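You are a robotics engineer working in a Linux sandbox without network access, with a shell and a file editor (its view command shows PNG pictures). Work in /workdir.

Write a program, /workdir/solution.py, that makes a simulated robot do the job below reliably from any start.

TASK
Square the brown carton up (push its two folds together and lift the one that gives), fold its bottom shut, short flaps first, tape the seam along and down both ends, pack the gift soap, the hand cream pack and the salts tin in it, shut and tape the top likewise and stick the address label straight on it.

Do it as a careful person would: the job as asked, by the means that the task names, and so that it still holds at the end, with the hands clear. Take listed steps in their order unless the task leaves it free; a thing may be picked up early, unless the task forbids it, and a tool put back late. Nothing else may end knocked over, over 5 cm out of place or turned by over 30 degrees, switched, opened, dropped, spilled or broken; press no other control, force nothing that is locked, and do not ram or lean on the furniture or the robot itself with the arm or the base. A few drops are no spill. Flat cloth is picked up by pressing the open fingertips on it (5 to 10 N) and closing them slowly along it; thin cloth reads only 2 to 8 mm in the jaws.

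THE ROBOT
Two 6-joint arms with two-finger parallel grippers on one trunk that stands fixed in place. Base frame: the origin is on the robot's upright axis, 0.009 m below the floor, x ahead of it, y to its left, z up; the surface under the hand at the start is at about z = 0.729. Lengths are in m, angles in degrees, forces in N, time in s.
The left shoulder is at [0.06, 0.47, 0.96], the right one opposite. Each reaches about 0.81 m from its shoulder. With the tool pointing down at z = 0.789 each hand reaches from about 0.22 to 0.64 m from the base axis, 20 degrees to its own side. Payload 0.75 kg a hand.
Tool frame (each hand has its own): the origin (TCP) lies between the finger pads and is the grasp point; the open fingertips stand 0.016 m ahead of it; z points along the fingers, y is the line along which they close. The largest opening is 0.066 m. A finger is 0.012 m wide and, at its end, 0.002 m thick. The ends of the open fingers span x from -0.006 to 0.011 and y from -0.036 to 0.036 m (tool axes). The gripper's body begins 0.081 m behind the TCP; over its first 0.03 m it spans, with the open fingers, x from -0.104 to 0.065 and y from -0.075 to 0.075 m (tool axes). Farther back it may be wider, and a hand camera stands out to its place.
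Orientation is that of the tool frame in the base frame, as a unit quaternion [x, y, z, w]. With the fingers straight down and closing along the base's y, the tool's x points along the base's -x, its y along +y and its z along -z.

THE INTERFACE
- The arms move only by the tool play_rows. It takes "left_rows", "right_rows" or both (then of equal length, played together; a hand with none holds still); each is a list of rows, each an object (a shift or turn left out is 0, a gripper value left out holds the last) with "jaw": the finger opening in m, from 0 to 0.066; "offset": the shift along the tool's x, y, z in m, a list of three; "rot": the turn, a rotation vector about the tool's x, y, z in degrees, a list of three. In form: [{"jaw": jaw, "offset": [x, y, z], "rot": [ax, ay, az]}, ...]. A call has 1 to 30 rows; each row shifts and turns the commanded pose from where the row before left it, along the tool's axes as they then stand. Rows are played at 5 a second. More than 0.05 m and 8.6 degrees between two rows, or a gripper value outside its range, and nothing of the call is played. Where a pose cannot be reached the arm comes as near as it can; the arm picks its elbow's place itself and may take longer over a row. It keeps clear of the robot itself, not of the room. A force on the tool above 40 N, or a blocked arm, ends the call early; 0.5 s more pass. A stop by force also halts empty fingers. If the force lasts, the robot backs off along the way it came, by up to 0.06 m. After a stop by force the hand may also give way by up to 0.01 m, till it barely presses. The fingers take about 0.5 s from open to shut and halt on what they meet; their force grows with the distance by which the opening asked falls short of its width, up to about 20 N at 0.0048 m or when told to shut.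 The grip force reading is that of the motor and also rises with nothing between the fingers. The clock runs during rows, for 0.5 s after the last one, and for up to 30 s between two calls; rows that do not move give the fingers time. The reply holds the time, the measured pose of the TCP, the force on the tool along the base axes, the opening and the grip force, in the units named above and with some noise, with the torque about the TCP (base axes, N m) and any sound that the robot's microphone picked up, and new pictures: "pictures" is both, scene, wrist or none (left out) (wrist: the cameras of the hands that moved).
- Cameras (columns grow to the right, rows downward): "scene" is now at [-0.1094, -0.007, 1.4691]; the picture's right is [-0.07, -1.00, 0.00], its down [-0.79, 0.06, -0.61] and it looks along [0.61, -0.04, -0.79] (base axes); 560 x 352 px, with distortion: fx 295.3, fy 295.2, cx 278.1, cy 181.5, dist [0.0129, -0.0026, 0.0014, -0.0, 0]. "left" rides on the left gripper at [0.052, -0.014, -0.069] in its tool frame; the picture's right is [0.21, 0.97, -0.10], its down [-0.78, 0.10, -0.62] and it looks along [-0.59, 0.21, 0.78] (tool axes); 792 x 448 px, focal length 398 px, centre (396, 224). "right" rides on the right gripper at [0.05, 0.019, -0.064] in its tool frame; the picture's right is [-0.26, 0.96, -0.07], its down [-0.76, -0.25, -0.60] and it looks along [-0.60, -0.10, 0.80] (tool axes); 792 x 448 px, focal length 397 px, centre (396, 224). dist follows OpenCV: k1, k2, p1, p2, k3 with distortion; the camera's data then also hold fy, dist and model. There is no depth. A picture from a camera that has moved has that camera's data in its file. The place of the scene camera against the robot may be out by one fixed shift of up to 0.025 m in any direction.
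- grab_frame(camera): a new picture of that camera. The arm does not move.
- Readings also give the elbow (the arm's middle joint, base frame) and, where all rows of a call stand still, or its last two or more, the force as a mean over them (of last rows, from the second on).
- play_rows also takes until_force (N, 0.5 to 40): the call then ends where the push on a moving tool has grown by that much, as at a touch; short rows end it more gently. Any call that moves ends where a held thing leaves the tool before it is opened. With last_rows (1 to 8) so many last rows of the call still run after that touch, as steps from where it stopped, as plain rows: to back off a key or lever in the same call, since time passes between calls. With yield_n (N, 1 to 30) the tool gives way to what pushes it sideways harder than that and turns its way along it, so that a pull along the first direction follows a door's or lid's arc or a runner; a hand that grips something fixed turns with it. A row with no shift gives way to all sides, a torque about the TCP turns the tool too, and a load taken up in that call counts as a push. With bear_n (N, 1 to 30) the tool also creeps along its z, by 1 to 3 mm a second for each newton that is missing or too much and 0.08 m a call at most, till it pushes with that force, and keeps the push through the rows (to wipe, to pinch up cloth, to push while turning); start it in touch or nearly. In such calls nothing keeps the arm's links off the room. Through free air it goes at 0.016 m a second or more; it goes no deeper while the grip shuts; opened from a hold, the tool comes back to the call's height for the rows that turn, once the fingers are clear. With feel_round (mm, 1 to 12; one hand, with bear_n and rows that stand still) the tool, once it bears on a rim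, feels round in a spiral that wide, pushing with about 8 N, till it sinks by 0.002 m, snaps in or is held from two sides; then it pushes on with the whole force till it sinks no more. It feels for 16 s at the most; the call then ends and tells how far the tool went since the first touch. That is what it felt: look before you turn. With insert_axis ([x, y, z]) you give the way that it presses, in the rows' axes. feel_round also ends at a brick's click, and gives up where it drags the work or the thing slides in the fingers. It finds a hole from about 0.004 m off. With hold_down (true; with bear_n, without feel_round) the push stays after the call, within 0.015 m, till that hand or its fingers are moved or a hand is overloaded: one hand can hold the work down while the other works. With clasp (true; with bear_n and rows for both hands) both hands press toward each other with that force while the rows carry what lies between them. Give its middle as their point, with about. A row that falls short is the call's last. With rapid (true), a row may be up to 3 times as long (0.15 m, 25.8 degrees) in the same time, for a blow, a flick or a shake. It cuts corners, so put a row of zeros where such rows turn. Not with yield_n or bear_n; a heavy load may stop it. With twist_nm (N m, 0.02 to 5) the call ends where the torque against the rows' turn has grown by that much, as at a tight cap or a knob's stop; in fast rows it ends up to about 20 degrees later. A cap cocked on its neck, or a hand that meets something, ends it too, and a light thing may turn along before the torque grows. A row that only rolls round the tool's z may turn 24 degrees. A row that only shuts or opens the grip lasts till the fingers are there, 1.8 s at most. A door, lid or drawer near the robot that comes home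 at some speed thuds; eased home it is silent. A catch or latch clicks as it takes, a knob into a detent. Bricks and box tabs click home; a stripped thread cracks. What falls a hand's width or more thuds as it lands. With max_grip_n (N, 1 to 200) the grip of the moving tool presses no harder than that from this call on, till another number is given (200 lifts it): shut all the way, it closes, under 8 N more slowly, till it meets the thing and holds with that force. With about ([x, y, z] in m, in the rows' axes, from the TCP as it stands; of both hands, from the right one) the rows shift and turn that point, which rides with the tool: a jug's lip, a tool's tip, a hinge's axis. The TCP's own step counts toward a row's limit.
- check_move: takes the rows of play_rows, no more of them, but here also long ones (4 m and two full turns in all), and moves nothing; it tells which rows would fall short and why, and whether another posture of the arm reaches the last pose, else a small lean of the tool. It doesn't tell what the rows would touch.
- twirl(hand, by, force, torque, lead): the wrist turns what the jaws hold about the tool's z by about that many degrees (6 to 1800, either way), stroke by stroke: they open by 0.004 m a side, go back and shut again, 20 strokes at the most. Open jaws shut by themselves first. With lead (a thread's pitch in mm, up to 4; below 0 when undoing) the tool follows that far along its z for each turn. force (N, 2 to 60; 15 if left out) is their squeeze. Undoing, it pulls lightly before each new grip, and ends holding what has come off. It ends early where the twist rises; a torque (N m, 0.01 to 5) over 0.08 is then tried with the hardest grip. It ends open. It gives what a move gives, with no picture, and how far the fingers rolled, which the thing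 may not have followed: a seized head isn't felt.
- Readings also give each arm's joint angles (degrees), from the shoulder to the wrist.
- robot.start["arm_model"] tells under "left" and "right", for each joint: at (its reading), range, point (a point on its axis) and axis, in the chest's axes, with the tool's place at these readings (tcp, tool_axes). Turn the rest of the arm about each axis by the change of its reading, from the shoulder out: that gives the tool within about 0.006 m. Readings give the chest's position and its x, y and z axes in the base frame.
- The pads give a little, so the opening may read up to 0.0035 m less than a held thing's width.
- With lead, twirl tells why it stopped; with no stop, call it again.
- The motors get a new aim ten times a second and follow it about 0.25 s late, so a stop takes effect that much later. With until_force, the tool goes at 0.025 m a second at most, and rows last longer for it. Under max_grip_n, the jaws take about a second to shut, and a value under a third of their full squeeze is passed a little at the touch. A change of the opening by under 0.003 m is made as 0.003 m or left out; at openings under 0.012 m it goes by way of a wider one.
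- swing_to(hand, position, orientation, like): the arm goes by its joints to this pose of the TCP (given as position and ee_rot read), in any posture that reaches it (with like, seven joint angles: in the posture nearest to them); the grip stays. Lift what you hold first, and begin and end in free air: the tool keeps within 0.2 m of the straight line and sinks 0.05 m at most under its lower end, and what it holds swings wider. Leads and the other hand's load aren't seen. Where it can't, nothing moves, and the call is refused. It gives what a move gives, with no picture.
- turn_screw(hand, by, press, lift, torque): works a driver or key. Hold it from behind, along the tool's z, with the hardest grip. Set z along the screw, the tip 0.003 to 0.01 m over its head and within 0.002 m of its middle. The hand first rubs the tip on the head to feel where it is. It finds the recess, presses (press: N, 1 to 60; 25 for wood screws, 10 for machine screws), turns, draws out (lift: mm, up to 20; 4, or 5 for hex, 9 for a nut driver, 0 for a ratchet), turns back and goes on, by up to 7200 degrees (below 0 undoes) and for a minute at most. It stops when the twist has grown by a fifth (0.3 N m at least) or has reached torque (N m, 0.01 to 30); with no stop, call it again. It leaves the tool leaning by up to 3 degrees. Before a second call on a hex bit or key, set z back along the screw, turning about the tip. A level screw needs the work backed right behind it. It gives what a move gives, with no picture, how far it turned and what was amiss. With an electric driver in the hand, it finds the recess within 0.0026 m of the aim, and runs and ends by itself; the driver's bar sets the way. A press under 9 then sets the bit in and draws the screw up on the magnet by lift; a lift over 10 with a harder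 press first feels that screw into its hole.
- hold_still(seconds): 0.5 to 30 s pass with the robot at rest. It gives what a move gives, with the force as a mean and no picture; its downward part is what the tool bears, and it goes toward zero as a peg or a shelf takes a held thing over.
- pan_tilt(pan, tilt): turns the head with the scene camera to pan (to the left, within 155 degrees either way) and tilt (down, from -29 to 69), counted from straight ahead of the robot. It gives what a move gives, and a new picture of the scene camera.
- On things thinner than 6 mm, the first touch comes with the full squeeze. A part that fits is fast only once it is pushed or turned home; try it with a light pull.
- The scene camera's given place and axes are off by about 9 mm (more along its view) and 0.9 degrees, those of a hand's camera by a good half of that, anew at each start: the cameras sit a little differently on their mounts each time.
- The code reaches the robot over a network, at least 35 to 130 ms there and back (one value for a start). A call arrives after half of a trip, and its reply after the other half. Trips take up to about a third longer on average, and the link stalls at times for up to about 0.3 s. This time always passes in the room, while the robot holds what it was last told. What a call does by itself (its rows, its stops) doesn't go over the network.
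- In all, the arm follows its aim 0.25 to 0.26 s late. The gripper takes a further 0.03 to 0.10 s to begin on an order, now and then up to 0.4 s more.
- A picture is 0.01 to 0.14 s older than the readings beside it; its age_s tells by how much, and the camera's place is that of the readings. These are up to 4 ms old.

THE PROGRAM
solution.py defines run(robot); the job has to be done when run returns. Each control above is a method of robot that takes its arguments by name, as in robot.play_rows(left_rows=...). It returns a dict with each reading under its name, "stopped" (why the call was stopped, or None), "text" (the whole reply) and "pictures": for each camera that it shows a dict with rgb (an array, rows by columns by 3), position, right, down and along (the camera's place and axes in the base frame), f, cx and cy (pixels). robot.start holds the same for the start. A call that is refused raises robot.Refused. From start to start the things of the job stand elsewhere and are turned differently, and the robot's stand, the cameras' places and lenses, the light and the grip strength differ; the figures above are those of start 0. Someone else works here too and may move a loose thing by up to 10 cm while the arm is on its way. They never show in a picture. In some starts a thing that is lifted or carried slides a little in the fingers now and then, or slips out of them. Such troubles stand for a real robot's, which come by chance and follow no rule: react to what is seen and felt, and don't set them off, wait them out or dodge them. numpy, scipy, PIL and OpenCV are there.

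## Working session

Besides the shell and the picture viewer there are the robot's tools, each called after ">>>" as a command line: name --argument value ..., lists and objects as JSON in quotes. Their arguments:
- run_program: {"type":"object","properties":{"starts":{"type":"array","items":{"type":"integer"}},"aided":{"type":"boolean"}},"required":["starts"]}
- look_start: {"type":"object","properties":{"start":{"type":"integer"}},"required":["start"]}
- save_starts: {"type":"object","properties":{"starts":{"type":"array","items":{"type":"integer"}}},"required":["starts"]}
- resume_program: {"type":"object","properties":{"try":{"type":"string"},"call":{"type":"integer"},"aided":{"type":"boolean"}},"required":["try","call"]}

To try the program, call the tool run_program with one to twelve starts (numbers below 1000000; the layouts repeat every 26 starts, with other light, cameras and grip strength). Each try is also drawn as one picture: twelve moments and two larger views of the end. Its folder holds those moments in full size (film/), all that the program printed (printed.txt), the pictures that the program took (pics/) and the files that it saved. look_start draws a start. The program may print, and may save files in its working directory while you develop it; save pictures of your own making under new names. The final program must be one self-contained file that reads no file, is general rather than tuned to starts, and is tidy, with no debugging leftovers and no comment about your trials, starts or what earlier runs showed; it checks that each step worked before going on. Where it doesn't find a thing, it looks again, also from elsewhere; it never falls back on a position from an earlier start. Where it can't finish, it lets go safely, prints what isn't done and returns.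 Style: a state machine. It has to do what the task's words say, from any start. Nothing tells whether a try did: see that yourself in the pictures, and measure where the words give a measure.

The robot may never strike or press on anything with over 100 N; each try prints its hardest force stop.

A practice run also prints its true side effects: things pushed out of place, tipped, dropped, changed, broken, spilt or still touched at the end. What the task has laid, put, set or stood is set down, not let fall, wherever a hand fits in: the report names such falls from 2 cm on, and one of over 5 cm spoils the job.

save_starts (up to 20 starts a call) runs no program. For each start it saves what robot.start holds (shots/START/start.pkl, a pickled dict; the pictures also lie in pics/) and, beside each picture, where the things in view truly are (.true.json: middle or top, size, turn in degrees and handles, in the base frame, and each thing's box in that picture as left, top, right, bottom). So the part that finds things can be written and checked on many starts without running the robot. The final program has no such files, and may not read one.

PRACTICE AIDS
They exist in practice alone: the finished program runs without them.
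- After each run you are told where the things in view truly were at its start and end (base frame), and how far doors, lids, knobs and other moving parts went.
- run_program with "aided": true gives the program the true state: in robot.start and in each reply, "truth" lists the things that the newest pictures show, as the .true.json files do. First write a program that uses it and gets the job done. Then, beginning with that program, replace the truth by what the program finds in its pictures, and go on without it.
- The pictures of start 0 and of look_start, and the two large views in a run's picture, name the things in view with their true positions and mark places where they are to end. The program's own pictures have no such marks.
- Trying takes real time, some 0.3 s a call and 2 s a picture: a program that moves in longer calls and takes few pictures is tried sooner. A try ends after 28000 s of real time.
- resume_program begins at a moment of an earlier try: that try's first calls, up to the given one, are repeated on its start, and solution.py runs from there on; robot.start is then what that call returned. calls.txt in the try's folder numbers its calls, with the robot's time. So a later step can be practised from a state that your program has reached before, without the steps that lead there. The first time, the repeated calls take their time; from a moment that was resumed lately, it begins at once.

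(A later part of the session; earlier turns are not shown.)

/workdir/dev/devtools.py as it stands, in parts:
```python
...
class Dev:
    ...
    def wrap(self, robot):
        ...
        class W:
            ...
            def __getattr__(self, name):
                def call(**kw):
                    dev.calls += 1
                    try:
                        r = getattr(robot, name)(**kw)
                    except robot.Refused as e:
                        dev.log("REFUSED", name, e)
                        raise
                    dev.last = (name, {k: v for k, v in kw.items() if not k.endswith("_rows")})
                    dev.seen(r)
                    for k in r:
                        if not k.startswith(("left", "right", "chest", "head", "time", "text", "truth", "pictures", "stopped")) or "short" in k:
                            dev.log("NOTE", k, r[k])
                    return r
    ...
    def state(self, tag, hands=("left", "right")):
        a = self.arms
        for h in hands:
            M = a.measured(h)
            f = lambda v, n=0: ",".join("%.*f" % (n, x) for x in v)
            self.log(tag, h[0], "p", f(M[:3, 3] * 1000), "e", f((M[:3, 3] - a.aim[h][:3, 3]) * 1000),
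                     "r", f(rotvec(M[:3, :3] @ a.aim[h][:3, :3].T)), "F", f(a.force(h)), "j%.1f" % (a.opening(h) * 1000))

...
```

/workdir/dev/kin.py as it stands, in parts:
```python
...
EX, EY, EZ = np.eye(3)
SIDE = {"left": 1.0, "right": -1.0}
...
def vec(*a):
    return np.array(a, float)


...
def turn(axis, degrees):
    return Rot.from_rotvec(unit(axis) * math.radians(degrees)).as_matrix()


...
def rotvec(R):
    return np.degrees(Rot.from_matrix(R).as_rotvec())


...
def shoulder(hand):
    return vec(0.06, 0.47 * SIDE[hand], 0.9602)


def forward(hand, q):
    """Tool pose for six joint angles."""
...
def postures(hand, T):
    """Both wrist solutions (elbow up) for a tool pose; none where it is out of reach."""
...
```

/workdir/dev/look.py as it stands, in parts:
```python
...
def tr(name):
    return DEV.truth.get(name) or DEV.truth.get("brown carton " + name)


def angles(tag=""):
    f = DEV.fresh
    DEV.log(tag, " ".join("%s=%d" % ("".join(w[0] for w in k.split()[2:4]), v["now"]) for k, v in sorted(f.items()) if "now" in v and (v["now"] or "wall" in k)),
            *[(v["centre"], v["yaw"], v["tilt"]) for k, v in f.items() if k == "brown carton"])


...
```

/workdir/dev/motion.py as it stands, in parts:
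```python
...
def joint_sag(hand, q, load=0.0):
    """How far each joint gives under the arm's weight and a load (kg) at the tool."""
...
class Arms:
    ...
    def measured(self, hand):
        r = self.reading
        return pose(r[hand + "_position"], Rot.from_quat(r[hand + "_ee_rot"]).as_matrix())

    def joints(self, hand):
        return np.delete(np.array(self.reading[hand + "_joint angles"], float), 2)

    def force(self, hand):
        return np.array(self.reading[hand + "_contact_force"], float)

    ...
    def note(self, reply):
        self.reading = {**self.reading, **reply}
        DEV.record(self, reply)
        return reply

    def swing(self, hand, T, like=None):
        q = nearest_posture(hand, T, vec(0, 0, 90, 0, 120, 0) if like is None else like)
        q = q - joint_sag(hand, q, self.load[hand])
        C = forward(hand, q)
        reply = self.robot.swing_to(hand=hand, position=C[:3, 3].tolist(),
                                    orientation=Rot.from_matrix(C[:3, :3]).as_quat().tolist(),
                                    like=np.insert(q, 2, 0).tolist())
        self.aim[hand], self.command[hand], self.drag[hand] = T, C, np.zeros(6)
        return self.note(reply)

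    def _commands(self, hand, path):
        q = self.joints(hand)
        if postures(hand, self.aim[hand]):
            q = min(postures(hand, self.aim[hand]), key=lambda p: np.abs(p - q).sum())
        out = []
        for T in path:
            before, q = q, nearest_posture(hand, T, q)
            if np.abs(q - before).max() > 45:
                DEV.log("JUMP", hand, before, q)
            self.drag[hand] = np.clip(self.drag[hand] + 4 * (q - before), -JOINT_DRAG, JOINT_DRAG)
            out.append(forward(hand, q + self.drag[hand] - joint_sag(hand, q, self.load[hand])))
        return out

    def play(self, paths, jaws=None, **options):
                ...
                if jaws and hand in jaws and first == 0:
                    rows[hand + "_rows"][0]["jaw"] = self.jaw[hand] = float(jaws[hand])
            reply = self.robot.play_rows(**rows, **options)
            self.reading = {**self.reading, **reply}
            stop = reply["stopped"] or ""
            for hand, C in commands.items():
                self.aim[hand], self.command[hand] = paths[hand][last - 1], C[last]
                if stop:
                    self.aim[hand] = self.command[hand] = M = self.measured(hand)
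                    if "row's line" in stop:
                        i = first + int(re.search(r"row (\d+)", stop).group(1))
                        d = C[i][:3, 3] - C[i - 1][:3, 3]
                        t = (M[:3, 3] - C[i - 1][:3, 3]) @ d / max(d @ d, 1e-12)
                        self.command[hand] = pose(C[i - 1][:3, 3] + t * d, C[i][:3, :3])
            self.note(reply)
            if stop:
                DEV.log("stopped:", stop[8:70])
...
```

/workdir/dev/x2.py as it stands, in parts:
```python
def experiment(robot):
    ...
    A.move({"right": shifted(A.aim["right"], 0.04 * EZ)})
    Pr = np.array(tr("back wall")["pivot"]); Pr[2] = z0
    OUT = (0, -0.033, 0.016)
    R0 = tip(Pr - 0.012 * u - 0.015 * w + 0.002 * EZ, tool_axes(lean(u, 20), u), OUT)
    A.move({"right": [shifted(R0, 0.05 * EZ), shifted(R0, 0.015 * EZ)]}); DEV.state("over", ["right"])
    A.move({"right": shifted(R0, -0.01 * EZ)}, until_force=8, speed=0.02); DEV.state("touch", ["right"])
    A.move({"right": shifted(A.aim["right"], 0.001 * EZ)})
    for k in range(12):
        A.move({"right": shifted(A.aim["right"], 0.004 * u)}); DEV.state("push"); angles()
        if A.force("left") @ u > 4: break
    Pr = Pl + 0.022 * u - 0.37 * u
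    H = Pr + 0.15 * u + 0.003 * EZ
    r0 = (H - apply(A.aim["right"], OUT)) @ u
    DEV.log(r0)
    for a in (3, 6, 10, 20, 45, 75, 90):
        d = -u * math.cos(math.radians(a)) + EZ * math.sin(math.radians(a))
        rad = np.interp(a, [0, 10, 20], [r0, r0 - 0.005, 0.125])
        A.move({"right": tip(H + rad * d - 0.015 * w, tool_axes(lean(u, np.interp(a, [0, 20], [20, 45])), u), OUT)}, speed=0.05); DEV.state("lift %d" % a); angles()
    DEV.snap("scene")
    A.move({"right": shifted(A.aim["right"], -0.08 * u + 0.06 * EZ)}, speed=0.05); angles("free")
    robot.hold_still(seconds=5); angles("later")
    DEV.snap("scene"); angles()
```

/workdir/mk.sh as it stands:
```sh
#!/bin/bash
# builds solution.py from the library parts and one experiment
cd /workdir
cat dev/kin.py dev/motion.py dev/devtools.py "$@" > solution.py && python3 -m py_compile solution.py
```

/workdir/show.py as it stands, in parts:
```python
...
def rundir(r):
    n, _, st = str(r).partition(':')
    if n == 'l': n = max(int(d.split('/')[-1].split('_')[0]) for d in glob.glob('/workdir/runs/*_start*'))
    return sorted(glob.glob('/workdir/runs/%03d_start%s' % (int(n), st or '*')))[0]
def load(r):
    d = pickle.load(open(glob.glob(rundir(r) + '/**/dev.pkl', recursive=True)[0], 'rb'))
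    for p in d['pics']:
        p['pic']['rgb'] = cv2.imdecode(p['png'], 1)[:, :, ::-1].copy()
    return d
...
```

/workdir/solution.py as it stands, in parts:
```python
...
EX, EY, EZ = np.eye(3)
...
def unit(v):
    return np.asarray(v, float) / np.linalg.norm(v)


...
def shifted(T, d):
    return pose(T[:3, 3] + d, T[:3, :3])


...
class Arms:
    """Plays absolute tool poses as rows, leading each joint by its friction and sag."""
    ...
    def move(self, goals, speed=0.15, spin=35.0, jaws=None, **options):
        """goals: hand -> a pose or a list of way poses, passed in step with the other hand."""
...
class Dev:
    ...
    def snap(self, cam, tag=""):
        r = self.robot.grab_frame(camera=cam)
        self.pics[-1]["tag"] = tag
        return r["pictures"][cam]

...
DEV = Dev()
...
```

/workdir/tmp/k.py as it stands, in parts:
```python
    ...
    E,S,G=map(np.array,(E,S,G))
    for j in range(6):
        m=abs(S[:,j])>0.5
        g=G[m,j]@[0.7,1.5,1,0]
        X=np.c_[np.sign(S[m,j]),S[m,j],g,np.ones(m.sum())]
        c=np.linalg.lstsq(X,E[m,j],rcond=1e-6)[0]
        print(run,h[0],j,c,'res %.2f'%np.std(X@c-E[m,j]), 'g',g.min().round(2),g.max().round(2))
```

```bash
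cd /workdir; ./lg; ./show.py l 4 5 -s 0.75
```

```text
[4] above l p 342,210,768 e 0,-0,-0 r 0,0,-0 F -7,3,5 j49.9
[4] above r p 362,-89,774 e 1,1,1 r 0,-0,-0 F 2,1,5 j66.0
[5] stopped: in row 8 (left hand): the force on the tool changed by as much
[5] touch l p 344,211,748 e 0,0,0 r 0,0,0 F 1,2,2 j50.2
[7] stopped: in row 8 (right hand): the force on the tool changed by as muc
[7] touch r p 363,-88,756 e 0,0,0 r 0,0,0 F 0,-2,2 j65.8
[7]  bw=178 lw=2 ([0.35, 0.069, 0.73], -87.0, 0)
[8] press r p 364,-86,758 e 1,2,5 r 0,-0,0 F -6,-7,-1 j66.0
[8]  bw=178 lw=2 ([0.35, 0.069, 0.729], -86.0, 0)
[9] drag r p 364,-65,765 e 2,2,12 r 1,-0,0 F -9,-12,3 j66.0
[9]  bw=178 lw=2 ([0.35, 0.069, 0.729], -86.0, 0)
[11] over r p 352,-174,781 e 2,4,10 r 1,-1,-0 F 2,3,6 j66.0
[12] stopped: in row 7 (right hand): the force on the tool changed by as muc
[12] touch r p 352,-176,756 e 0,0,0 r 0,0,0 F -0,1,-6 j65.5
[14] push l p 343,211,747 e -1,0,1 r 0,0,0 F -0,-0,-1 j49.9
[14] push r p 351,-170,764 e -0,2,7 r 0,0,-0 F -6,-5,-1 j66.0
[14]  bw=178 lw=2 ([0.35, 0.069, 0.729], -86.0, 0)
[15] push l p 343,211,747 e -1,0,1 r 0,0,0 F -2,0,1 j49.9
[15] push r p 352,-167,765 e 1,1,9 r 0,0,-0 F -7,-6,1 j66.0
[15]  bw=178 lw=2 ([0.35, 0.071, 0.729], -86.0, 0)
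[16] push l p 343,211,747 e -1,0,1 r 0,0,0 F -1,-1,-0 j49.9
[16] push r p 354,-163,767 e 3,1,11 r 0,-0,-0 F -9,-8,4 j66.0
[16]  bw=178 lw=2 ([0.35, 0.075, 0.729], -87.0, 0)
[17] push l p 343,211,747 e -1,0,1 r 0,0,0 F -0,-0,-0 j49.9
[17] push r p 353,-159,767 e 2,0,11 r 0,-0,-0 F -8,-7,4 j66.0
[17]  bw=178 lw=2 ([0.35, 0.078, 0.729], -87.0, 0)
[18] push l p 343,211,747 e -1,0,1 r 0,0,0 F -0,-0,-0 j49.9
[18] push r p 352,-155,767 e 1,1,11 r 0,-0,-0 F -8,-6,4 j66.0
[18]  bw=178 lw=2 ([0.351, 0.083, 0.729], -88.0, 0)
[19] push l p 343,211,747 e -1,0,1 r 0,0,0 F -1,-0,0 j49.9
[19] push r p 352,-150,768 e 1,2,11 r 0,-0,-0 F -9,-8,3 j66.0
[19]  bw=178 lw=2 ([0.351, 0.087, 0.729], -88.0, 0)
[20] push l p 343,211,747 e -1,0,1 r 0,0,0 F -0,0,-1 j49.9
[20] push r p 353,-146,768 e 3,1,11 r 0,-0,-0 F -8,-8,3 j66.0
[20]  bw=178 lw=2 ([0.352, 0.09, 0.729], -88.0, 0)
[21] push l p 343,211,747 e -1,0,1 r 0,0,0 F -0,0,1 j49.9
[21] push r p 351,-142,768 e 1,1,12 r 0,-0,-0 F -8,-8,3 j66.0
[21]  bw=178 lw=2 ([0.352, 0.091, 0.729], -88.0, 0)
[22] push l p 343,211,747 e -1,0,1 r 0,0,0 F -1,0,0 j49.9
[22] push r p 351,-138,767 e 1,1,10 r 0,-0,-0 F -8,-8,3 j66.0
[22]  bw=178 lw=2 ([0.352, 0.091, 0.73], -88.0, 1)
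[23] push l p 343,211,747 e -1,0,1 r 0,0,0 F -1,-0,0 j49.9
[23] push r p 352,-135,768 e 2,1,11 r 0,-0,-0 F -8,-8,3 j66.0
[23]  bw=178 lw=2 ([0.352, 0.091, 0.73], -88.0, 0)
[24] push l p 343,211,747 e -1,0,1 r 0,0,0 F 0,-0,-0 j49.9
[24] push r p 351,-131,768 e 2,1,11 r 0,-0,-0 F -9,-8,4 j66.0
[24]  bw=178 lw=2 ([0.352, 0.092, 0.73], -89.0, 0)
[25] push l p 343,211,747 e -1,0,1 r 0,0,0 F -1,0,0 j49.9
[25] push r p 351,-127,768 e 2,0,11 r 0,-0,-0 F -9,-7,5 j66.0
[25]  bw=178 lw=2 ([0.352, 0.092, 0.73], -88.0, 0)
[25] 0.1343
[26] lift 3 l p 343,211,747 e -1,0,1 r 0,0,0 F -1,0,-0 j49.9
[26] lift 3 r p 350,-127,773 e 3,1,8 r 0,-0,-0 F 9,9,-8 j66.0
[26]  bw=178 lw=2 ([0.353, 0.092, 0.729], -89.0, 0)
[27] lift 6 l p 343,211,747 e -1,0,1 r 0,0,0 F -2,-0,0 j49.9
[27] lift 6 r p 348,-127,782 e 1,1,9 r 0,-0,-0 F 8,7,-9 j66.0
[27]  bw=178 lw=2 ([0.353, 0.092, 0.729], -89.0, 0)
[28] lift 10 l p 343,211,747 e -1,0,1 r 0,0,0 F -1,0,0 j49.9
[28] lift 10 r p 349,-126,793 e 2,1,9 r 0,-0,0 F 8,8,-8 j66.0
[28]  bw=178 lw=2 ([0.353, 0.092, 0.729], -89.0, 0)
[29] lift 20 l p 343,211,747 e -1,0,1 r 0,0,0 F -0,0,-0 j49.9
[29] lift 20 r p 349,-123,816 e 2,1,8 r 0,-0,0 F 10,7,-8 j66.0
[29]  bw=178 lw=2 ([0.353, 0.092, 0.729], -89.0, 0)
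[30] lift 45 l p 343,211,747 e -1,0,1 r 0,0,0 F -1,-0,1 j49.9
[30] lift 45 r p 345,-95,862 e -0,1,9 r 0,0,-0 F 1,-0,-8 j66.0
[30]  bw=178 lw=2 ([0.353, 0.092, 0.729], -89.0, 0)
[31] lift 75 l p 343,211,747 e -1,0,1 r 0,0,0 F -0,-1,0 j49.9
[31] lift 75 r p 344,-39,897 e 2,0,12 r 1,-0,-0 F -8,-9,2 j66.0
[31]  bw=178 lw=2 ([0.353, 0.092, 0.729], -89.0, 0)
[32] lift 90 l p 343,211,747 e -1,0,1 r 0,0,0 F -1,0,-1 j49.9
[32] lift 90 r p 342,-6,901 e 1,1,12 r 1,-0,-0 F -8,-9,2 j66.0
[32]  bw=178 lw=2 ([0.353, 0.092, 0.729], -89.0, 0)
[33] NOTE taken 
[34] free bw=178 lw=2 ([0.353, 0.092, 0.729], -89.0, 0)
[35] later bw=178 lw=2 ([0.353, 0.092, 0.729], -89.0, 0)
[36] NOTE taken 
[36]  bw=178 lw=2 ([0.353, 0.092, 0.729], -89.0, 0)
```

View /workdir/tmp/a.png

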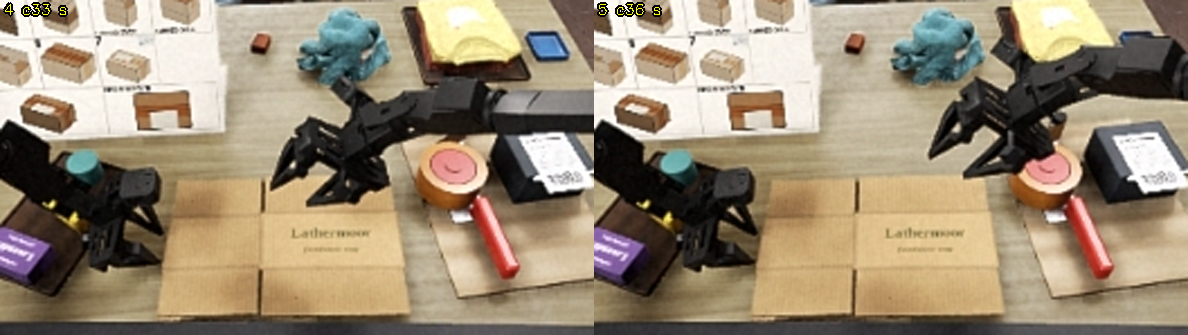

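```bash
cd /workdir; cat > tmp/k2.py <<'E'
import sys; sys.path.insert(0,'.'); sys.path.insert(0,'dev')
from show import *; from kin import *
from scipy.optimize import least_squares
np.set_printoptions(precision=3,suppress=True,linewidth=200)
def jac(h,q):
    T=forward(h,q); J=[]
    for i in range(6):
        dq=np.zeros(6); dq[i]=1e-3; U=forward(h,q+dq)
        J.append(np.r_[U[:3,3]-T[:3,3],np.radians(rotvec(U[:3,:3]@T[:3,:3].T))]/np.radians(1e-3))
    return np.array(J).T
def pts(h,q):
    T=forward(h,q); s=-SIDE[h]
    e=shoulder(h)+turn(EZ,s*q[0])@turn(EY,q[1])@vec(.06,0,.3)
    return np.array([e[2],T[2,3]-0.2*T[2,2],0.1*T[2,2],0.1*T[2,0],0.1*math.cos(math.radians(q[1]))])
def grav(h,q):
    return np.array([(pts(h,q+1e-3*np.eye(6)[i])-pts(h,q))/np.radians(1e-3) for i in range(6)])
for run in sys.argv[1:]:
  d=load(run)
  for h in SIDE:
    D=[]
    for r in d['rec']:
        rp=r['reply']; q=np.delete(np.array(rp[h+'_joint angles']),2); qa=postures(h,r['aim'][h])[0]
        if r['what'][0]=='play_rows': D.append((np.radians(q-qa),jac(h,q),grav(h,q),np.r_[rp[h+'_contact_force'],rp[h+'_moment']]))
    E,J,G,W=[np.array(x) for x in zip(*D)]
    def res(x):
        tau=E*x[:6]+G@x[6:11]
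        L=np.diag([x[11]]*3+[x[12]]*3)**2
        w=np.linalg.solve(J@J.transpose(0,2,1)+L,(J@tau[:,:,None]))[:,:,0]
        return ((w-W)/[.5,.5,.5,.03,.03,.03]).ravel()
    s=least_squares(res,[300,300,300,30,50,10,3,5,3,0,0,0.02,1])
    print(run,h,s.x,s.fun.reshape(-1,6).std(0))
E
python3 tmp/k2.py 8:3 8:19
```

```text
8:3 left [ 58.602 193.694 293.25  117.73  288.037  88.928  -4.937   6.713   2.029  -3.252  18.247  -0.129   2.653] [10.465  3.624  6.539  3.596  6.441  2.932]
8:3 right [ 40.251 207.223 305.454  94.654 283.702  68.189   2.652   6.392   5.27   -3.426  -9.323  -0.142   2.078] [10.266  3.849  6.28   3.902  7.331  3.517]
8:19 left [ 53.14  209.436 354.402  72.157 276.057  65.155 -14.109   8.044   2.577  -4.206  43.341  -0.149   2.738] [9.317 3.589 5.735 3.529 5.245 3.036]
8:19 right [ 99.22  220.902 447.072  98.238 347.162  47.61  -17.611   9.83    6.595  -3.17   40.394  -0.187   2.37 ] [11.438  4.364  7.151  2.974  5.94   4.854]
```

```bash
cd /workdir; python3 - <<'E'
s=open('tmp/k2.py').read()
a=s.index('    def res(x)')
s=s[:a]+'''    Jp=J[:,:3]
    def res(x):
        tau=E*x[:6]+G@x[6:11]
        F=np.linalg.solve(Jp@Jp.transpose(0,2,1)+np.eye(3)*x[11]**2,(Jp@tau[:,:,None]))[:,:,0]
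        w=np.linalg.solve(J@J.transpose(0,2,1)+np.eye(6)*x[12]**2,(J@tau[:,:,None]))[:,:,0]
        return ((np.c_[F,w[:,3:]]-W)/[.5,.5,.5,.03,.03,.03]).ravel()
    s=least_squares(res,[300,300,300,30,50,10,3,5,3,0,0,0.02,0.02])
    print(run,h,s.x,s.fun.reshape(-1,6).std(0))
'''
open('tmp/k2.py','w').write(s)
E
python3 tmp/k2.py 8:3 8:19
```

```text
8:3 left [-1.346 14.04   6.127  5.48  30.705 -1.135  2.258  0.138  0.071 -0.376 -6.554  0.003  0.177] [14.923  5.512  6.786  3.637  5.973  2.519]
8:3 right [-5.572 13.367  4.527  8.538 35.692 -3.456  2.629 -0.278  0.178 -0.655 -8.324 -0.001  0.113] [15.917  6.023  6.827  3.883  6.407  3.557]
8:19 left [-7.79  11.407 16.249  2.881 26.262 -0.129  0.593 -0.11   0.436 -0.324 -2.726 -0.003  0.139] [14.282  5.826  7.096  3.353  5.046  2.594]
8:19 right [  3.573  15.049   9.339   2.846  36.593  -0.629   3.864  -0.334  -0.499  -0.386 -11.985  -0.001   0.134] [17.534  6.514  8.002  2.996  5.812  4.156]
```

```bash
cd /workdir; python3 - <<'E'
s=open('tmp/k2.py').read()
a=s.index('    Jp=J')
s=s[:a]+'''    for j in range(6):
        tf=(J[:,:3,j]*W[:,:3]).sum(1); tm=(J[:,3:,j]*W[:,3:]).sum(1)
        X=np.c_[tf,tm,G[:,j,:4]]
        c=np.linalg.lstsq(X,np.degrees(E[:,j]),rcond=1e-4)[0]
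        print(run,h,j,c,np.std(X@c-np.degrees(E[:,j])).round(2),np.degrees(E[:,j]).std().round(2))
    if h=='right':
      for i in range(14): print(np.degrees(E[i]).round(1),(J[i,:3].T@W[i,:3]).round(1),(J[i,3:].T@W[i,3:]).round(2))
'''
open('tmp/k3.py','w').write(s)
E
python3 tmp/k3.py 8:3
```

```text
8:3 left 0 [ 0.099  0.038 -0.    -0.    -0.     0.   ] 0.17 0.18
8:3 left 1 [ 0.302  0.626  1.196 -3.149  0.76  -3.03 ] 0.45 0.65
8:3 left 2 [ 0.102  0.185 -0.    -2.493  1.433 -4.349] 0.27 0.37
8:3 left 3 [ 0.234  1.532  0.    -0.    -8.786 -0.692] 0.34 0.42
8:3 left 4 [ 0.029  0.809 -0.     0.    -1.922  0.987] 0.19 0.29
8:3 left 5 [0.    0.041 0.    0.    0.    6.085] 0.42 0.46
8:3 right 0 [-0.004 -0.044  0.     0.    -0.    -0.   ] 0.16 0.16
8:3 right 1 [ 0.289  0.389 -3.655  0.481 -1.151  9.034] 0.47 0.68
8:3 right 2 [ 0.112  0.056  0.    -2.255  0.22  -3.775] 0.28 0.4
8:3 right 3 [-0.309  1.239  0.    -0.    -8.183  0.755] 0.21 0.29
8:3 right 4 [ 0.031  0.827 -0.     0.    -1.766  0.51 ] 0.2 0.35
8:3 right 5 [-0.     1.277  0.     0.     0.     4.883] 0.3 0.33
[-0.2  1.   0.1  0.4 -0.5 -0.2] [ 0.2  0.1 -3.1 -0.1 -2.1  0. ] [ 0.02 -0.36 -0.36  0.1  -0.36  0.01]
[ 0.3  1.2 -0.2 -0.4  0.3 -0.1] [ 0.3 -0.3 -3.1  0.1 -1.8  0. ] [ 0.03  0.36  0.36 -0.14  0.36 -0.05]
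[ 0.   1.1  0.6 -0.4 -0.1  0.2] [-0.   1.5  1.  -0.  -0.6  0. ] [ 0.01 -0.3  -0.3  -0.14 -0.3  -0.02]
[-0.   0.1 -0.1  0.1  0.3  0.2] [ 0.  -1.2 -1.7  0.  -0.2  0. ] [-0.04  0.38  0.38  0.12  0.38  0.04]
[ 0.2  0.9  0.2 -0.2 -0.5  0.1] [-0.   0.3 -2.6  0.1 -1.9  0. ] [-0.05 -0.4  -0.4  -0.12 -0.4   0.03]
[-0.1 -0.1  0.5 -0.3  0.2 -0.3] [ 0.2 -0.8 -0.3  0.2  0.4  0. ] [ 0.08  0.36  0.36 -0.15  0.36 -0.05]
[-0.2  0.2  0.6  0.5 -0.2  0. ] [-0.2  0.7  2.9 -0.1  1.3  0. ] [-0.06 -0.37 -0.37  0.17 -0.36  0.06]
[0.3 1.3 0.5 0.  0.5 0. ] [ 0.1  1.4  1.2  0.2 -0.2  0. ] [-0.05  0.34  0.34  0.12  0.34  0.02]
[-0.2  0.2 -0.1 -0.3 -0.2  0. ] [ 0.  -0.6 -0.8  0.  -0.1  0. ] [ 0.04 -0.38 -0.38 -0.14 -0.38 -0.02]
[ 0.1  0.9  0.9 -0.3 -0.3 -0.4] [ 0.1  1.7  1.4  0.1 -0.4  0. ] [ 0.04 -0.37 -0.37 -0.1  -0.37 -0.03]
[ 0.1  1.9  0.8  0.   0.3 -0.1] [ 0.   2.3  0.4  0.  -0.8  0. ] [-0.01  0.28  0.28  0.09  0.28  0.  ]
[-0.2  0.4  0.6 -0.2  0.2  0.2] [-0.2  0.2  3.3 -0.1  2.5  0. ] [-0.03  0.37  0.37 -0.11  0.37  0.02]
[-0.   1.   0.  -0.4  0.1 -0.2] [-0.3 -1.4 -2.9 -0.  -1.6  0. ] [ 0.09  0.38  0.38 -0.16  0.38 -0.08]
[ 0.1  0.5 -0.1  0.2 -0.  -0.4] [ 0.2 -0.8  0.1  0.1  0.5  0. ] [ 0.02 -0.36 -0.36  0.11 -0.36 -0.01]
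```

```bash
cd /workdir; python3 - <<'E'
s=open('dev/motion.py').read()
a=s.index('                    self.aim[hand] = self.command[hand] = M'); b=s.index('            self.note(reply)\n            if stop')
s=s[:a]+'''                    q = self.joints(hand)
                    self.aim[hand] = self.measured(hand)
                    self.command[hand] = forward(hand, q - joint_sag(hand, q, self.load[hand]))
                    self.drag[hand] = np.zeros(6)
                    if "row's line" in stop:
                        i = first + int(re.search(r"row (\\d+)", stop).group(1))
                        self.command[hand][:3, :3] = C[i][:3, :3]
                        self.aim[hand][:3, :3] = paths[hand][i - 1][:3, :3]
'''+s[b:]
open('dev/motion.py','w').write(s)
s=open('dev/devtools.py').read()
s=s.replace('"pictures", "stopped"))','"pictures", "stopped", "taken"))')
open('dev/devtools.py','w').write(s)
s=open('dev/x2.py').read()
s=s.replace('DEV.state("push"); angles()','DEV.state("push", ["right"]); angles(A.force("left"))').replace('DEV.state("lift %d" % a); angles()','DEV.state("lift %d" % a, ["right"]); angles(A.force("left"))')
open('dev/x2.py','w').write(s)
E
./mk.sh dev/look.py dev/x2.py
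```

```text
(no output)
```

>>> run_program --starts '[19]' --aided true

```text
start 19: the program ran to its end; ended at 47 s after 36 calls; force stops 0; side effects: parcel right is still touched; picture: runs/010_start19/film.png
truly, at the start (base frame, m): brown carton middle [0.35, 0.069, 0.729], turned -87.0 degrees; gift soap middle [0.319, 0.418, 0.749], turned 69.0 degrees; brown carton inside top [0.306, 0.066, 0.806], turned -87.0 degrees; hand cream pack middle [0.413, 0.371, 0.75], turned 53.0 degrees; salts tin middle [0.483, 0.356, 0.754], turned -176.0 degrees; address label middle [0.461, -0.417, 0.811], turned -81.0 degrees; brown carton back wall middle [0.359, -0.081, 0.738], turned to 178.0 degrees (shut 90.0, open 0.0); order tray middle [0.399, 0.384, 0.733], turned -110.0 degrees; brown carton left wall middle [0.348, 0.104, 0.736], turned to 2.0 degrees (shut 90.0, open 0.0); brown carton back bottom flap middle [0.27, -0.086, 0.738], turned to 0.0 degrees (shut 90.0, open 0.0); brown carton back top flap middle [0.448, -0.075, 0.738], turned to 0.0 degrees (shut 90.0, open 0.0); brown carton front bottom flap middle [0.261, 0.064, 0.729], turned to 0.0 degrees (shut 90.0, open 0.0); brown carton front top flap middle [0.439, 0.074, 0.729], turned to 0.0 degrees (shut 90.0, open 0.0); brown carton left bottom flap middle [0.263, 0.099, 0.736], turned to 0.0 degrees (shut 90.0, open 0.0); brown carton left top flap middle [0.433, 0.109, 0.736], turned to 0.0 degrees (shut 90.0, open 0.0); red tape gun middle [0.431, -0.274, 0.764], turned 9.0 degrees
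truly, at the end (base frame, m): brown carton middle [0.354, 0.108, 0.785], turned -85.0 degrees; gift soap middle [0.319, 0.418, 0.749], turned 69.0 degrees; brown carton inside top [0.306, 0.143, 0.851], turned -85.0 degrees; hand cream pack middle [0.413, 0.371, 0.75], turned 53.0 degrees; salts tin middle [0.483, 0.356, 0.754], turned -176.0 degrees; address label middle [0.461, -0.417, 0.811], turned -81.0 degrees; brown carton right wall middle [0.367, -0.05, 0.882], turned to 2.0 degrees (shut 90.0, open 0.0); brown carton left wall middle [0.351, 0.141, 0.773], turned to 2.0 degrees (shut 90.0, open 0.0); brown carton right bottom flap middle [0.283, -0.057, 0.882], turned to -0.0 degrees (shut 90.0, open 0.0); brown carton back wall middle [0.364, -0.016, 0.87], turned to 178.0 degrees (shut 90.0, open 0.0); brown carton left bottom flap middle [0.266, 0.134, 0.773], turned to 0.0 degrees (shut 90.0, open 0.0); brown carton back bottom flap middle [0.276, -0.024, 0.87], turned to 0.0 degrees (shut 90.0, open 0.0); brown carton left top flap middle [0.435, 0.148, 0.773], turned to 0.0 degrees (shut 90.0, open 0.0); brown carton right top flap middle [0.452, -0.042, 0.882], turned to -0.0 degrees (shut 90.0, open 0.0); brown carton front bottom flap middle [0.265, 0.1, 0.785], turned to 0.0 degrees (shut 90.0, open 0.0); brown carton front top flap middle [0.442, 0.115, 0.785], turned to 0.0 degrees (shut 90.0, open 0.0)
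truly, parts that move: brown carton back wall turns from 90 (shut) to 0 (open) degrees: 178 at the start, 178 to 178 on the way, 178 at the end; brown carton left wall turns from 90 (shut) to 0 (open) degrees: 2 at the start, 2 to 2 on the way, 2 at the end; brown carton back bottom flap turns from 90 (shut) to 0 (open) degrees: 0 at the start, 0 to 0 on the way, 0 at the end; brown carton back top flap turns from 90 (shut) to 0 (open) degrees: 0 at the start, 0 to 0 on the way, 0 at the end; brown carton front bottom flap turns from 90 (shut) to 0 (open) degrees: 0 at the start, 0 to 0 on the way, 0 at the end; brown carton front top flap turns from 90 (shut) to 0 (open) degrees: 0 at the start, 0 to 0 on the way, 0 at the end; brown carton left bottom flap turns from 90 (shut) to 0 (open) degrees: 0 at the start, 0 to 0 on the way, 0 at the end; brown carton left top flap turns from 90 (shut) to 0 (open) degrees: 0 at the start, 0 to 0 on the way, 0 at the end
```

```bash
cd /workdir; ./lg; ./show.py l 4 5 -s 0.75
```

```text
[4] above l p 343,211,768 e 1,0,-0 r 0,0,0 F -5,4,4 j49.9
[4] above r p 361,-88,774 e 1,2,1 r 0,-0,-0 F 1,3,4 j66.0
[5] stopped: in row 8 (left hand): the force on the tool changed by as much
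[5] touch l p 344,211,748 e 0,0,0 r -0,0,0 F -1,2,2 j50.2
[7] stopped: in row 8 (right hand): the force on the tool changed by as muc
[7] touch r p 362,-88,756 e 0,0,0 r 1,-0,-0 F -0,-1,-0 j65.8
[7]  bw=178 lw=2 ([0.35, 0.069, 0.731], -87.0, 1)
[8] press r p 363,-86,756 e 1,1,3 r 1,-1,0 F 3,5,6 j65.5
[8]  bw=178 lw=2 ([0.35, 0.07, 0.73], -86.0, 1)
[9] drag r p 361,-70,756 e -1,-3,3 r 1,-1,-0 F -8,-13,6 j65.8
[9]  bw=178 lw=2 ([0.349, 0.083, 0.73], -87.0, 0)
[11] over r p 344,-164,770 e -4,-1,-1 r 1,-1,-0 F 1,1,5 j66.0
[12] stopped: in row 6 (right hand): the force on the tool changed by as muc
[12] touch r p 343,-166,756 e 0,0,0 r 1,-0,-1 F 4,2,1 j65.5
[14] push r p 343,-165,756 e -0,-4,-1 r 1,-0,-0 F -9,-8,5 j66.0
[14] [-0.5  0.2 -1.2] bw=178 lw=2 ([0.35, 0.083, 0.729], -87.0, 0)
[15] push r p 343,-165,756 e 0,-8,-1 r 1,0,-1 F -10,-11,9 j66.0
[15] [-0.7 -0.1 -0.5] bw=178 lw=2 ([0.35, 0.083, 0.729], -87.0, 0)
[16] push r p 344,-165,756 e 1,-11,-1 r 0,0,-1 F -12,-16,14 j66.0
[16] [-1.2 -0.9  0.6] bw=178 lw=2 ([0.35, 0.083, 0.729], -87.0, 0)
[17] push r p 342,-155,756 e -0,-6,-1 r 1,0,-0 F -6,-8,6 j66.0
[17] [-1.3  0.5 -0.3] bw=178 lw=2 ([0.35, 0.083, 0.729], -87.0, 0)
[18] push r p 340,-150,756 e -2,-5,-1 r 1,0,-0 F -7,-8,4 j66.0
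[18] [-0.3 -0.5  0.6] bw=178 lw=2 ([0.35, 0.087, 0.729], -87.0, 0)
[19] push r p 341,-149,756 e -1,-7,-1 r 0,0,-1 F -13,-14,11 j66.0
[19] [-0.8 -0.5 -0.4] bw=178 lw=2 ([0.35, 0.088, 0.729], -87.0, 0)
[20] push r p 341,-143,756 e -0,-6,-1 r 1,0,-0 F -6,-8,6 j66.0
[20] [-0.4  0.1 -1.3] bw=178 lw=2 ([0.35, 0.094, 0.729], -87.0, 0)
[21] push r p 342,-141,756 e 1,-8,-1 r 1,0,-1 F -9,-12,8 j66.0
[21] [-1.6  0.3  0.2] bw=178 lw=2 ([0.35, 0.096, 0.729], -87.0, 0)
[22] push r p 343,-140,756 e 2,-11,-1 r 0,0,-1 F -10,-14,9 j66.0
[22] [-1.7  1.4  2.4] bw=178 lw=2 ([0.35, 0.097, 0.729], -87.0, 0)
[23] push r p 344,-139,756 e 4,-14,-1 r 0,1,-2 F -12,-18,13 j66.0
[23] [-0.8  3.3  2.3] bw=178 lw=2 ([0.351, 0.097, 0.729], -87.0, 0)
[24] push r p 345,-139,755 e 5,-17,-1 r 0,1,-2 F -12,-20,15 j66.0
[24] [-0.7  3.   2.6] bw=178 lw=2 ([0.351, 0.098, 0.729], -87.0, 0)
[25] push r p 346,-138,755 e 6,-21,-2 r -0,1,-3 F -14,-24,17 j66.0
[25] [-1.9  3.7  2.8] bw=178 lw=2 ([0.351, 0.098, 0.729], -87.0, 0)
[25] 0.1237
[26] lift 3 r p 355,-136,760 e 8,-19,-5 r -0,1,-2 F 9,-1,-4 j66.0
[26] [-0.9  5.3  4.9] bw=178 lw=2 ([0.355, 0.101, 0.73], -85.0, 0)
[27] lift 6 r p 354,-137,763 e 7,-20,-9 r -1,1,-1 F 11,-0,-10 j66.0
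[27] [-0.6  5.1  5. ] bw=178 lw=2 ([0.354, 0.101, 0.73], -86.0, 1)
[28] lift 10 r p 356,-138,773 e 9,-22,-9 r -1,0,-2 F 10,-1,-10 j66.0
[28] [0.4 5.8 4.8] bw=178 lw=2 ([0.355, 0.101, 0.732], -86.0, 2)
[29] lift 20 r p 351,-134,803 e 4,-10,-5 r 0,0,-1 F 10,4,-9 j66.0
[29] [-0.2  5.2  4.2] bw=178 lw=2 ([0.354, 0.101, 0.742], -86.0, 7)
[30] lift 45 r p 345,-103,850 e 0,-7,-3 r 0,0,-0 F 0,-1,-8 j66.0
[30] [0.1 4.  3.2] bw=178 lw=2 ([0.354, 0.104, 0.761], -86.0, 17)
[31] lift 75 r p 342,-45,885 e 0,-6,-0 r 1,-0,-1 F -8,-11,4 j66.0
[31] [-1.2  2.6  0.8] bw=178 lw=2 ([0.354, 0.109, 0.78], -85.0, 28)
[32] lift 90 r p 366,-31,894 e 26,-24,5 r 1,-1,-3 F -9,-28,13 j66.0
[32] [ 0.3 10.2  4.7] bw=178 lw=2 ([0.365, 0.121, 0.783], -83.0, 29)
[34] free bw=178 lw=2 ([0.354, 0.108, 0.785], -85.0, 31)
[35] later bw=178 lw=2 ([0.354, 0.108, 0.785], -85.0, 31)
[36]  bw=178 lw=2 ([0.354, 0.108, 0.785], -85.0, 31)
```

View /workdir/tmp/a.png

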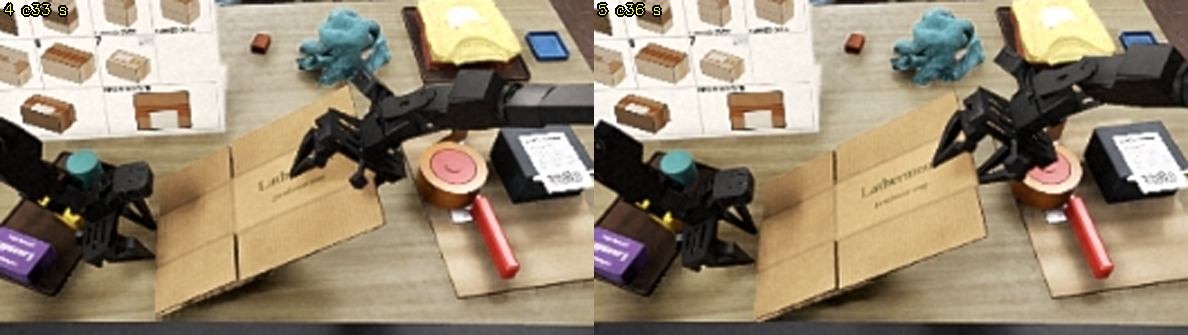

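```bash
cd /workdir; cat > mk.py <<'E'
#!/usr/bin/env python3
"""mk.py [-r RUN CALL] files...: builds solution.py from library parts (+ the remembered state for a resume)"""
import sys, pickle, base64, zlib, py_compile, show
a = sys.argv[1:]; extra = 'RESUME = None\n'
if a[0] == '-r':
    d = pickle.load(open(show.rundir(a[1]) + '/dev.pkl', 'rb')); call = int(a[2])
    r = [r for r in d['rec'] if r['call'] <= call][-1]
    st = {k: r[k] for k in ('aim', 'command', 'drag', 'load', 'jaw')}; st['reading'] = {k: v for k, v in r['reply'].items() if k not in ('truth', 'text')}
    marks = {c: m for c, m in d['marks'].items() if c <= call}
    blob = dict(arms=st, call=call, mark=marks[max(marks)] if marks else None)
    extra = 'import base64, zlib\nRESUME = pickle.loads(zlib.decompress(base64.b64decode(%r)))\n' % base64.b64encode(zlib.compress(pickle.dumps(blob)))
    a = a[3:]
s = ''.join(open('/workdir/dev/' + f + '.py').read() for f in ['kin', 'motion', 'devtools']) + extra + ''.join(open('/workdir/dev/' + f + '.py').read() for f in ['look'] + a)
open('/workdir/solution.py', 'w').write(s); py_compile.compile('/workdir/solution.py', doraise=True)
E
chmod +x mk.py; rm mk.sh
cat >> dev/look.py <<'E'


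def dev_arms(robot):
    if RESUME:
        robot.start = {**RESUME["arms"]["reading"], **robot.start}
    A = Arms(robot); DEV.arms = A
    if RESUME:
        DEV.calls = RESUME["call"]
        for k, v in RESUME["arms"].items():
            if k != "reading":
                setattr(A, k, v)
    return A
E
cat > dev/x.py <<'E'


def experiment(robot):
    A = dev_arms(robot)
    u = turn(EZ, 4) @ unit((0, 1, -0.12))
    for k in range(14):
        r = A.move({"right": shifted(A.aim["right"], 0.004 * u - 0.0015 * EX)}); DEV.state("push", ["right"]); angles(A.force("left"))
        if r["stopped"]: break
    DEV.snap("left"); DEV.snap("right")
E
./mk.py -r 10 29 x
```

```text
(no output)
```

>>> resume_program --try "runs/010_start19" --call 29 --aided true

```text
start 19: the program ran to its end; ended at 45 s after 16 calls; force stops 0; side effects: parcel left is still touched; parcel right is still touched; parcel back is still touched; picture: runs/011_start19/film.png
truly, at the start (base frame, m): brown carton middle [0.35, 0.069, 0.729], turned -87.0 degrees; gift soap middle [0.319, 0.418, 0.749], turned 69.0 degrees; brown carton inside top [0.306, 0.066, 0.806], turned -87.0 degrees; hand cream pack middle [0.413, 0.371, 0.75], turned 53.0 degrees; salts tin middle [0.483, 0.356, 0.754], turned -176.0 degrees; address label middle [0.461, -0.417, 0.811], turned -81.0 degrees; brown carton back wall middle [0.359, -0.081, 0.738], turned to 178.0 degrees (shut 90.0, open 0.0); order tray middle [0.399, 0.384, 0.733], turned -110.0 degrees; brown carton left wall middle [0.348, 0.104, 0.736], turned to 2.0 degrees (shut 90.0, open 0.0); brown carton back bottom flap middle [0.27, -0.086, 0.738], turned to 0.0 degrees (shut 90.0, open 0.0); brown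 carton back top flap middle [0.448, -0.075, 0.738], turned to 0.0 degrees (shut 90.0, open 0.0); brown carton front bottom flap middle [0.261, 0.064, 0.729], turned to 0.0 degrees (shut 90.0, open 0.0); brown carton front top flap middle [0.439, 0.074, 0.729], turned to 0.0 degrees (shut 90.0, open 0.0); brown carton left bottom flap middle [0.263, 0.099, 0.736], turned to 0.0 degrees (shut 90.0, open 0.0); brown carton left top flap middle [0.433, 0.109, 0.736], turned to 0.0 degrees (shut 90.0, open 0.0); red tape gun middle [0.431, -0.274, 0.764], turned 9.0 degrees
truly, at the end (base frame, m): brown carton middle [0.352, 0.101, 0.754], turned -87.0 degrees; gift soap middle [0.319, 0.418, 0.749], turned 69.0 degrees; brown carton inside top [0.307, 0.116, 0.829], turned -87.0 degrees; hand cream pack middle [0.413, 0.371, 0.75], turned 53.0 degrees; salts tin middle [0.483, 0.356, 0.754], turned -176.0 degrees; address label middle [0.461, -0.417, 0.811], turned -81.0 degrees; brown carton back wall middle [0.36, -0.042, 0.797], turned to 178.0 degrees (shut 90.0, open 0.0); brown carton back bottom flap middle [0.271, -0.047, 0.797], turned to 0.0 degrees (shut 90.0, open 0.0); brown carton left wall middle [0.35, 0.137, 0.752], turned to 2.0 degrees (shut 90.0, open 0.0); brown carton left bottom flap middle [0.266, 0.132, 0.752], turned to 0.0 degrees (shut 90.0, open 0.0); brown carton left top flap middle [0.435, 0.141, 0.752], turned to 0.0 degrees (shut 90.0, open 0.0); brown carton back top flap middle [0.449, -0.038, 0.797], turned to 0.0 degrees (shut 90.0, open 0.0); brown carton front bottom flap middle [0.264, 0.097, 0.754], turned to 0.0 degrees (shut 90.0, open 0.0); brown carton front top flap middle [0.441, 0.106, 0.754], turned to 0.0 degrees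 (shut 90.0, open 0.0); order tray middle [0.399, 0.384, 0.733], turned -110.0 degrees; red tape gun middle [0.431, -0.274, 0.764], turned 9.0 degrees
truly, parts that move: brown carton back wall turns from 90 (shut) to 0 (open) degrees: 178 at the start, 178 to 178 on the way, 178 at the end; brown carton left wall turns from 90 (shut) to 0 (open) degrees: 2 at the start, 2 to 2 on the way, 2 at the end; brown carton back bottom flap turns from 90 (shut) to 0 (open) degrees: 0 at the start, 0 to 0 on the way, 0 at the end; brown carton back top flap turns from 90 (shut) to 0 (open) degrees: 0 at the start, 0 to 0 on the way, 0 at the end; brown carton front bottom flap turns from 90 (shut) to 0 (open) degrees: 0 at the start, 0 to 0 on the way, 0 at the end; brown carton front top flap turns from 90 (shut) to 0 (open) degrees: 0 at the start, 0 to 0 on the way, 0 at the end; brown carton left bottom flap turns from 90 (shut) to 0 (open) degrees: 0 at the start, 0 to 0 on the way, 0 at the end; brown carton left top flap turns from 90 (shut) to 0 (open) degrees: 0 at the start, 0 to 0 on the way, 0 at the end
```

```bash
cd /workdir; ls runs; ./lg; ./show.py l -s 0.75 -l; head -3 runs/011*/calls.txt
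```

```text
002_start1
004_start0
005_start0
006_start19
007_start19
008_start19
008_start3
009_start19
010_start19
011_start19
[30] push r p 350,-132,802 e 5,-12,-4 r 0,0,-2 F -3,-9,-0 j66.0
[30] [-0.6  4.4  3.5] bw=178 lw=2 ([0.354, 0.101, 0.742], -86.0, 7)
[31] push r p 348,-124,804 e 5,-7,-2 r 0,-0,-1 F -6,-8,6 j66.0
[31] [-0.6  4.3  4. ] bw=178 lw=2 ([0.354, 0.101, 0.745], -86.0, 8)
[32] push r p 345,-119,804 e 3,-7,-2 r 0,-0,-1 F -6,-7,6 j66.0
[32] [0.4 4.7 4.6] bw=178 lw=2 ([0.354, 0.101, 0.746], -86.0, 9)
[33] push r p 342,-115,803 e 2,-6,-2 r 0,-0,-1 F -7,-8,5 j66.0
[33] [-0.3  4.1  3.8] bw=178 lw=2 ([0.354, 0.101, 0.747], -86.0, 9)
[34] push r p 341,-111,803 e 3,-6,-2 r 0,-0,-1 F -7,-9,4 j66.0
[34] [0.4 5.3 2.7] bw=178 lw=2 ([0.354, 0.101, 0.748], -86.0, 10)
[35] push r p 340,-106,803 e 3,-5,-2 r 0,-0,-1 F -6,-8,4 j66.0
[35] [0.1 4.  2. ] bw=178 lw=2 ([0.353, 0.101, 0.749], -86.0, 10)
[36] push r p 337,-102,803 e 2,-5,-1 r 0,-0,-1 F -4,-6,4 j66.0
[36] [0.2 4.  3.2] bw=178 lw=2 ([0.353, 0.101, 0.75], -87.0, 11)
[37] push r p 334,-98,803 e 2,-5,-1 r 0,-0,-1 F -6,-8,6 j66.0
[37] [-0.8  3.8  2.9] bw=178 lw=2 ([0.353, 0.101, 0.751], -87.0, 11)
[38] push r p 334,-94,802 e 3,-5,-1 r 0,-0,-1 F -6,-8,5 j66.0
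[38] [0.2 4.  3.1] bw=178 lw=2 ([0.353, 0.101, 0.752], -87.0, 12)
[39] push r p 331,-90,801 e 2,-5,-1 r 0,-0,-1 F -7,-8,5 j66.0
[39] [0.6 3.1 3.7] bw=178 lw=2 ([0.352, 0.101, 0.752], -87.0, 12)
[40] push r p 330,-86,801 e 2,-5,-1 r 0,-0,-1 F -6,-8,5 j66.0
[40] [0.1 3.2 2.8] bw=178 lw=2 ([0.352, 0.101, 0.753], -87.0, 13)
[41] push r p 328,-82,800 e 2,-5,-2 r 1,0,-1 F -6,-7,5 j66.0
[41] [0.2 4.3 2.7] bw=178 lw=2 ([0.352, 0.101, 0.754], -87.0, 13)
[42] push r p 326,-79,799 e 2,-6,-2 r 1,0,-1 F -6,-9,5 j66.0
[42] [1.  4.1 2. ] bw=178 lw=2 ([0.352, 0.101, 0.754], -87.0, 13)
[43] push r p 328,-78,799 e 6,-9,-2 r 0,0,-1 F -6,-13,6 j66.0
[43] [0.5 4.4 2.8] bw=178 lw=2 ([0.352, 0.101, 0.754], -87.0, 13)
0 44 left ; 1 45 right ; 1 1.2 s pan_tilt
2 3.7 s swing_to
3 5.5 s swing_to
```

View /workdir/tmp/a.png

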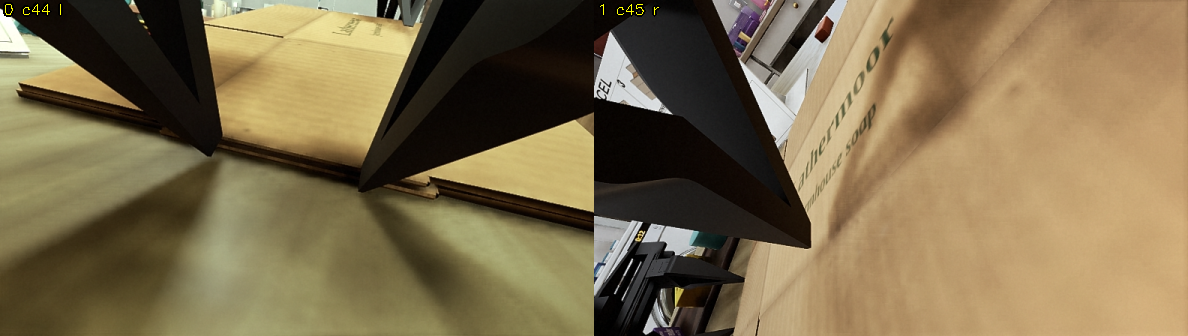

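```bash
cd /workdir; cat > dev/x.py <<'E'


def experiment(robot):
    A = dev_arms(robot)
    u = turn(EZ, 4) @ unit((0, 1, -0.12))
    for k in range(14):
        r = A.move({"right": shifted(A.aim["right"], 0.004 * u - 0.0015 * EX)}); DEV.state("push", ["right"]); angles(A.force("left"))
        if r["stopped"] or tr("left wall")["now"] > 15: break
    DEV.state("end")
    DEV.snap("left"); DEV.snap("scene")
E
./mk.py -r 11 43 x
```

```text
(no output)
```

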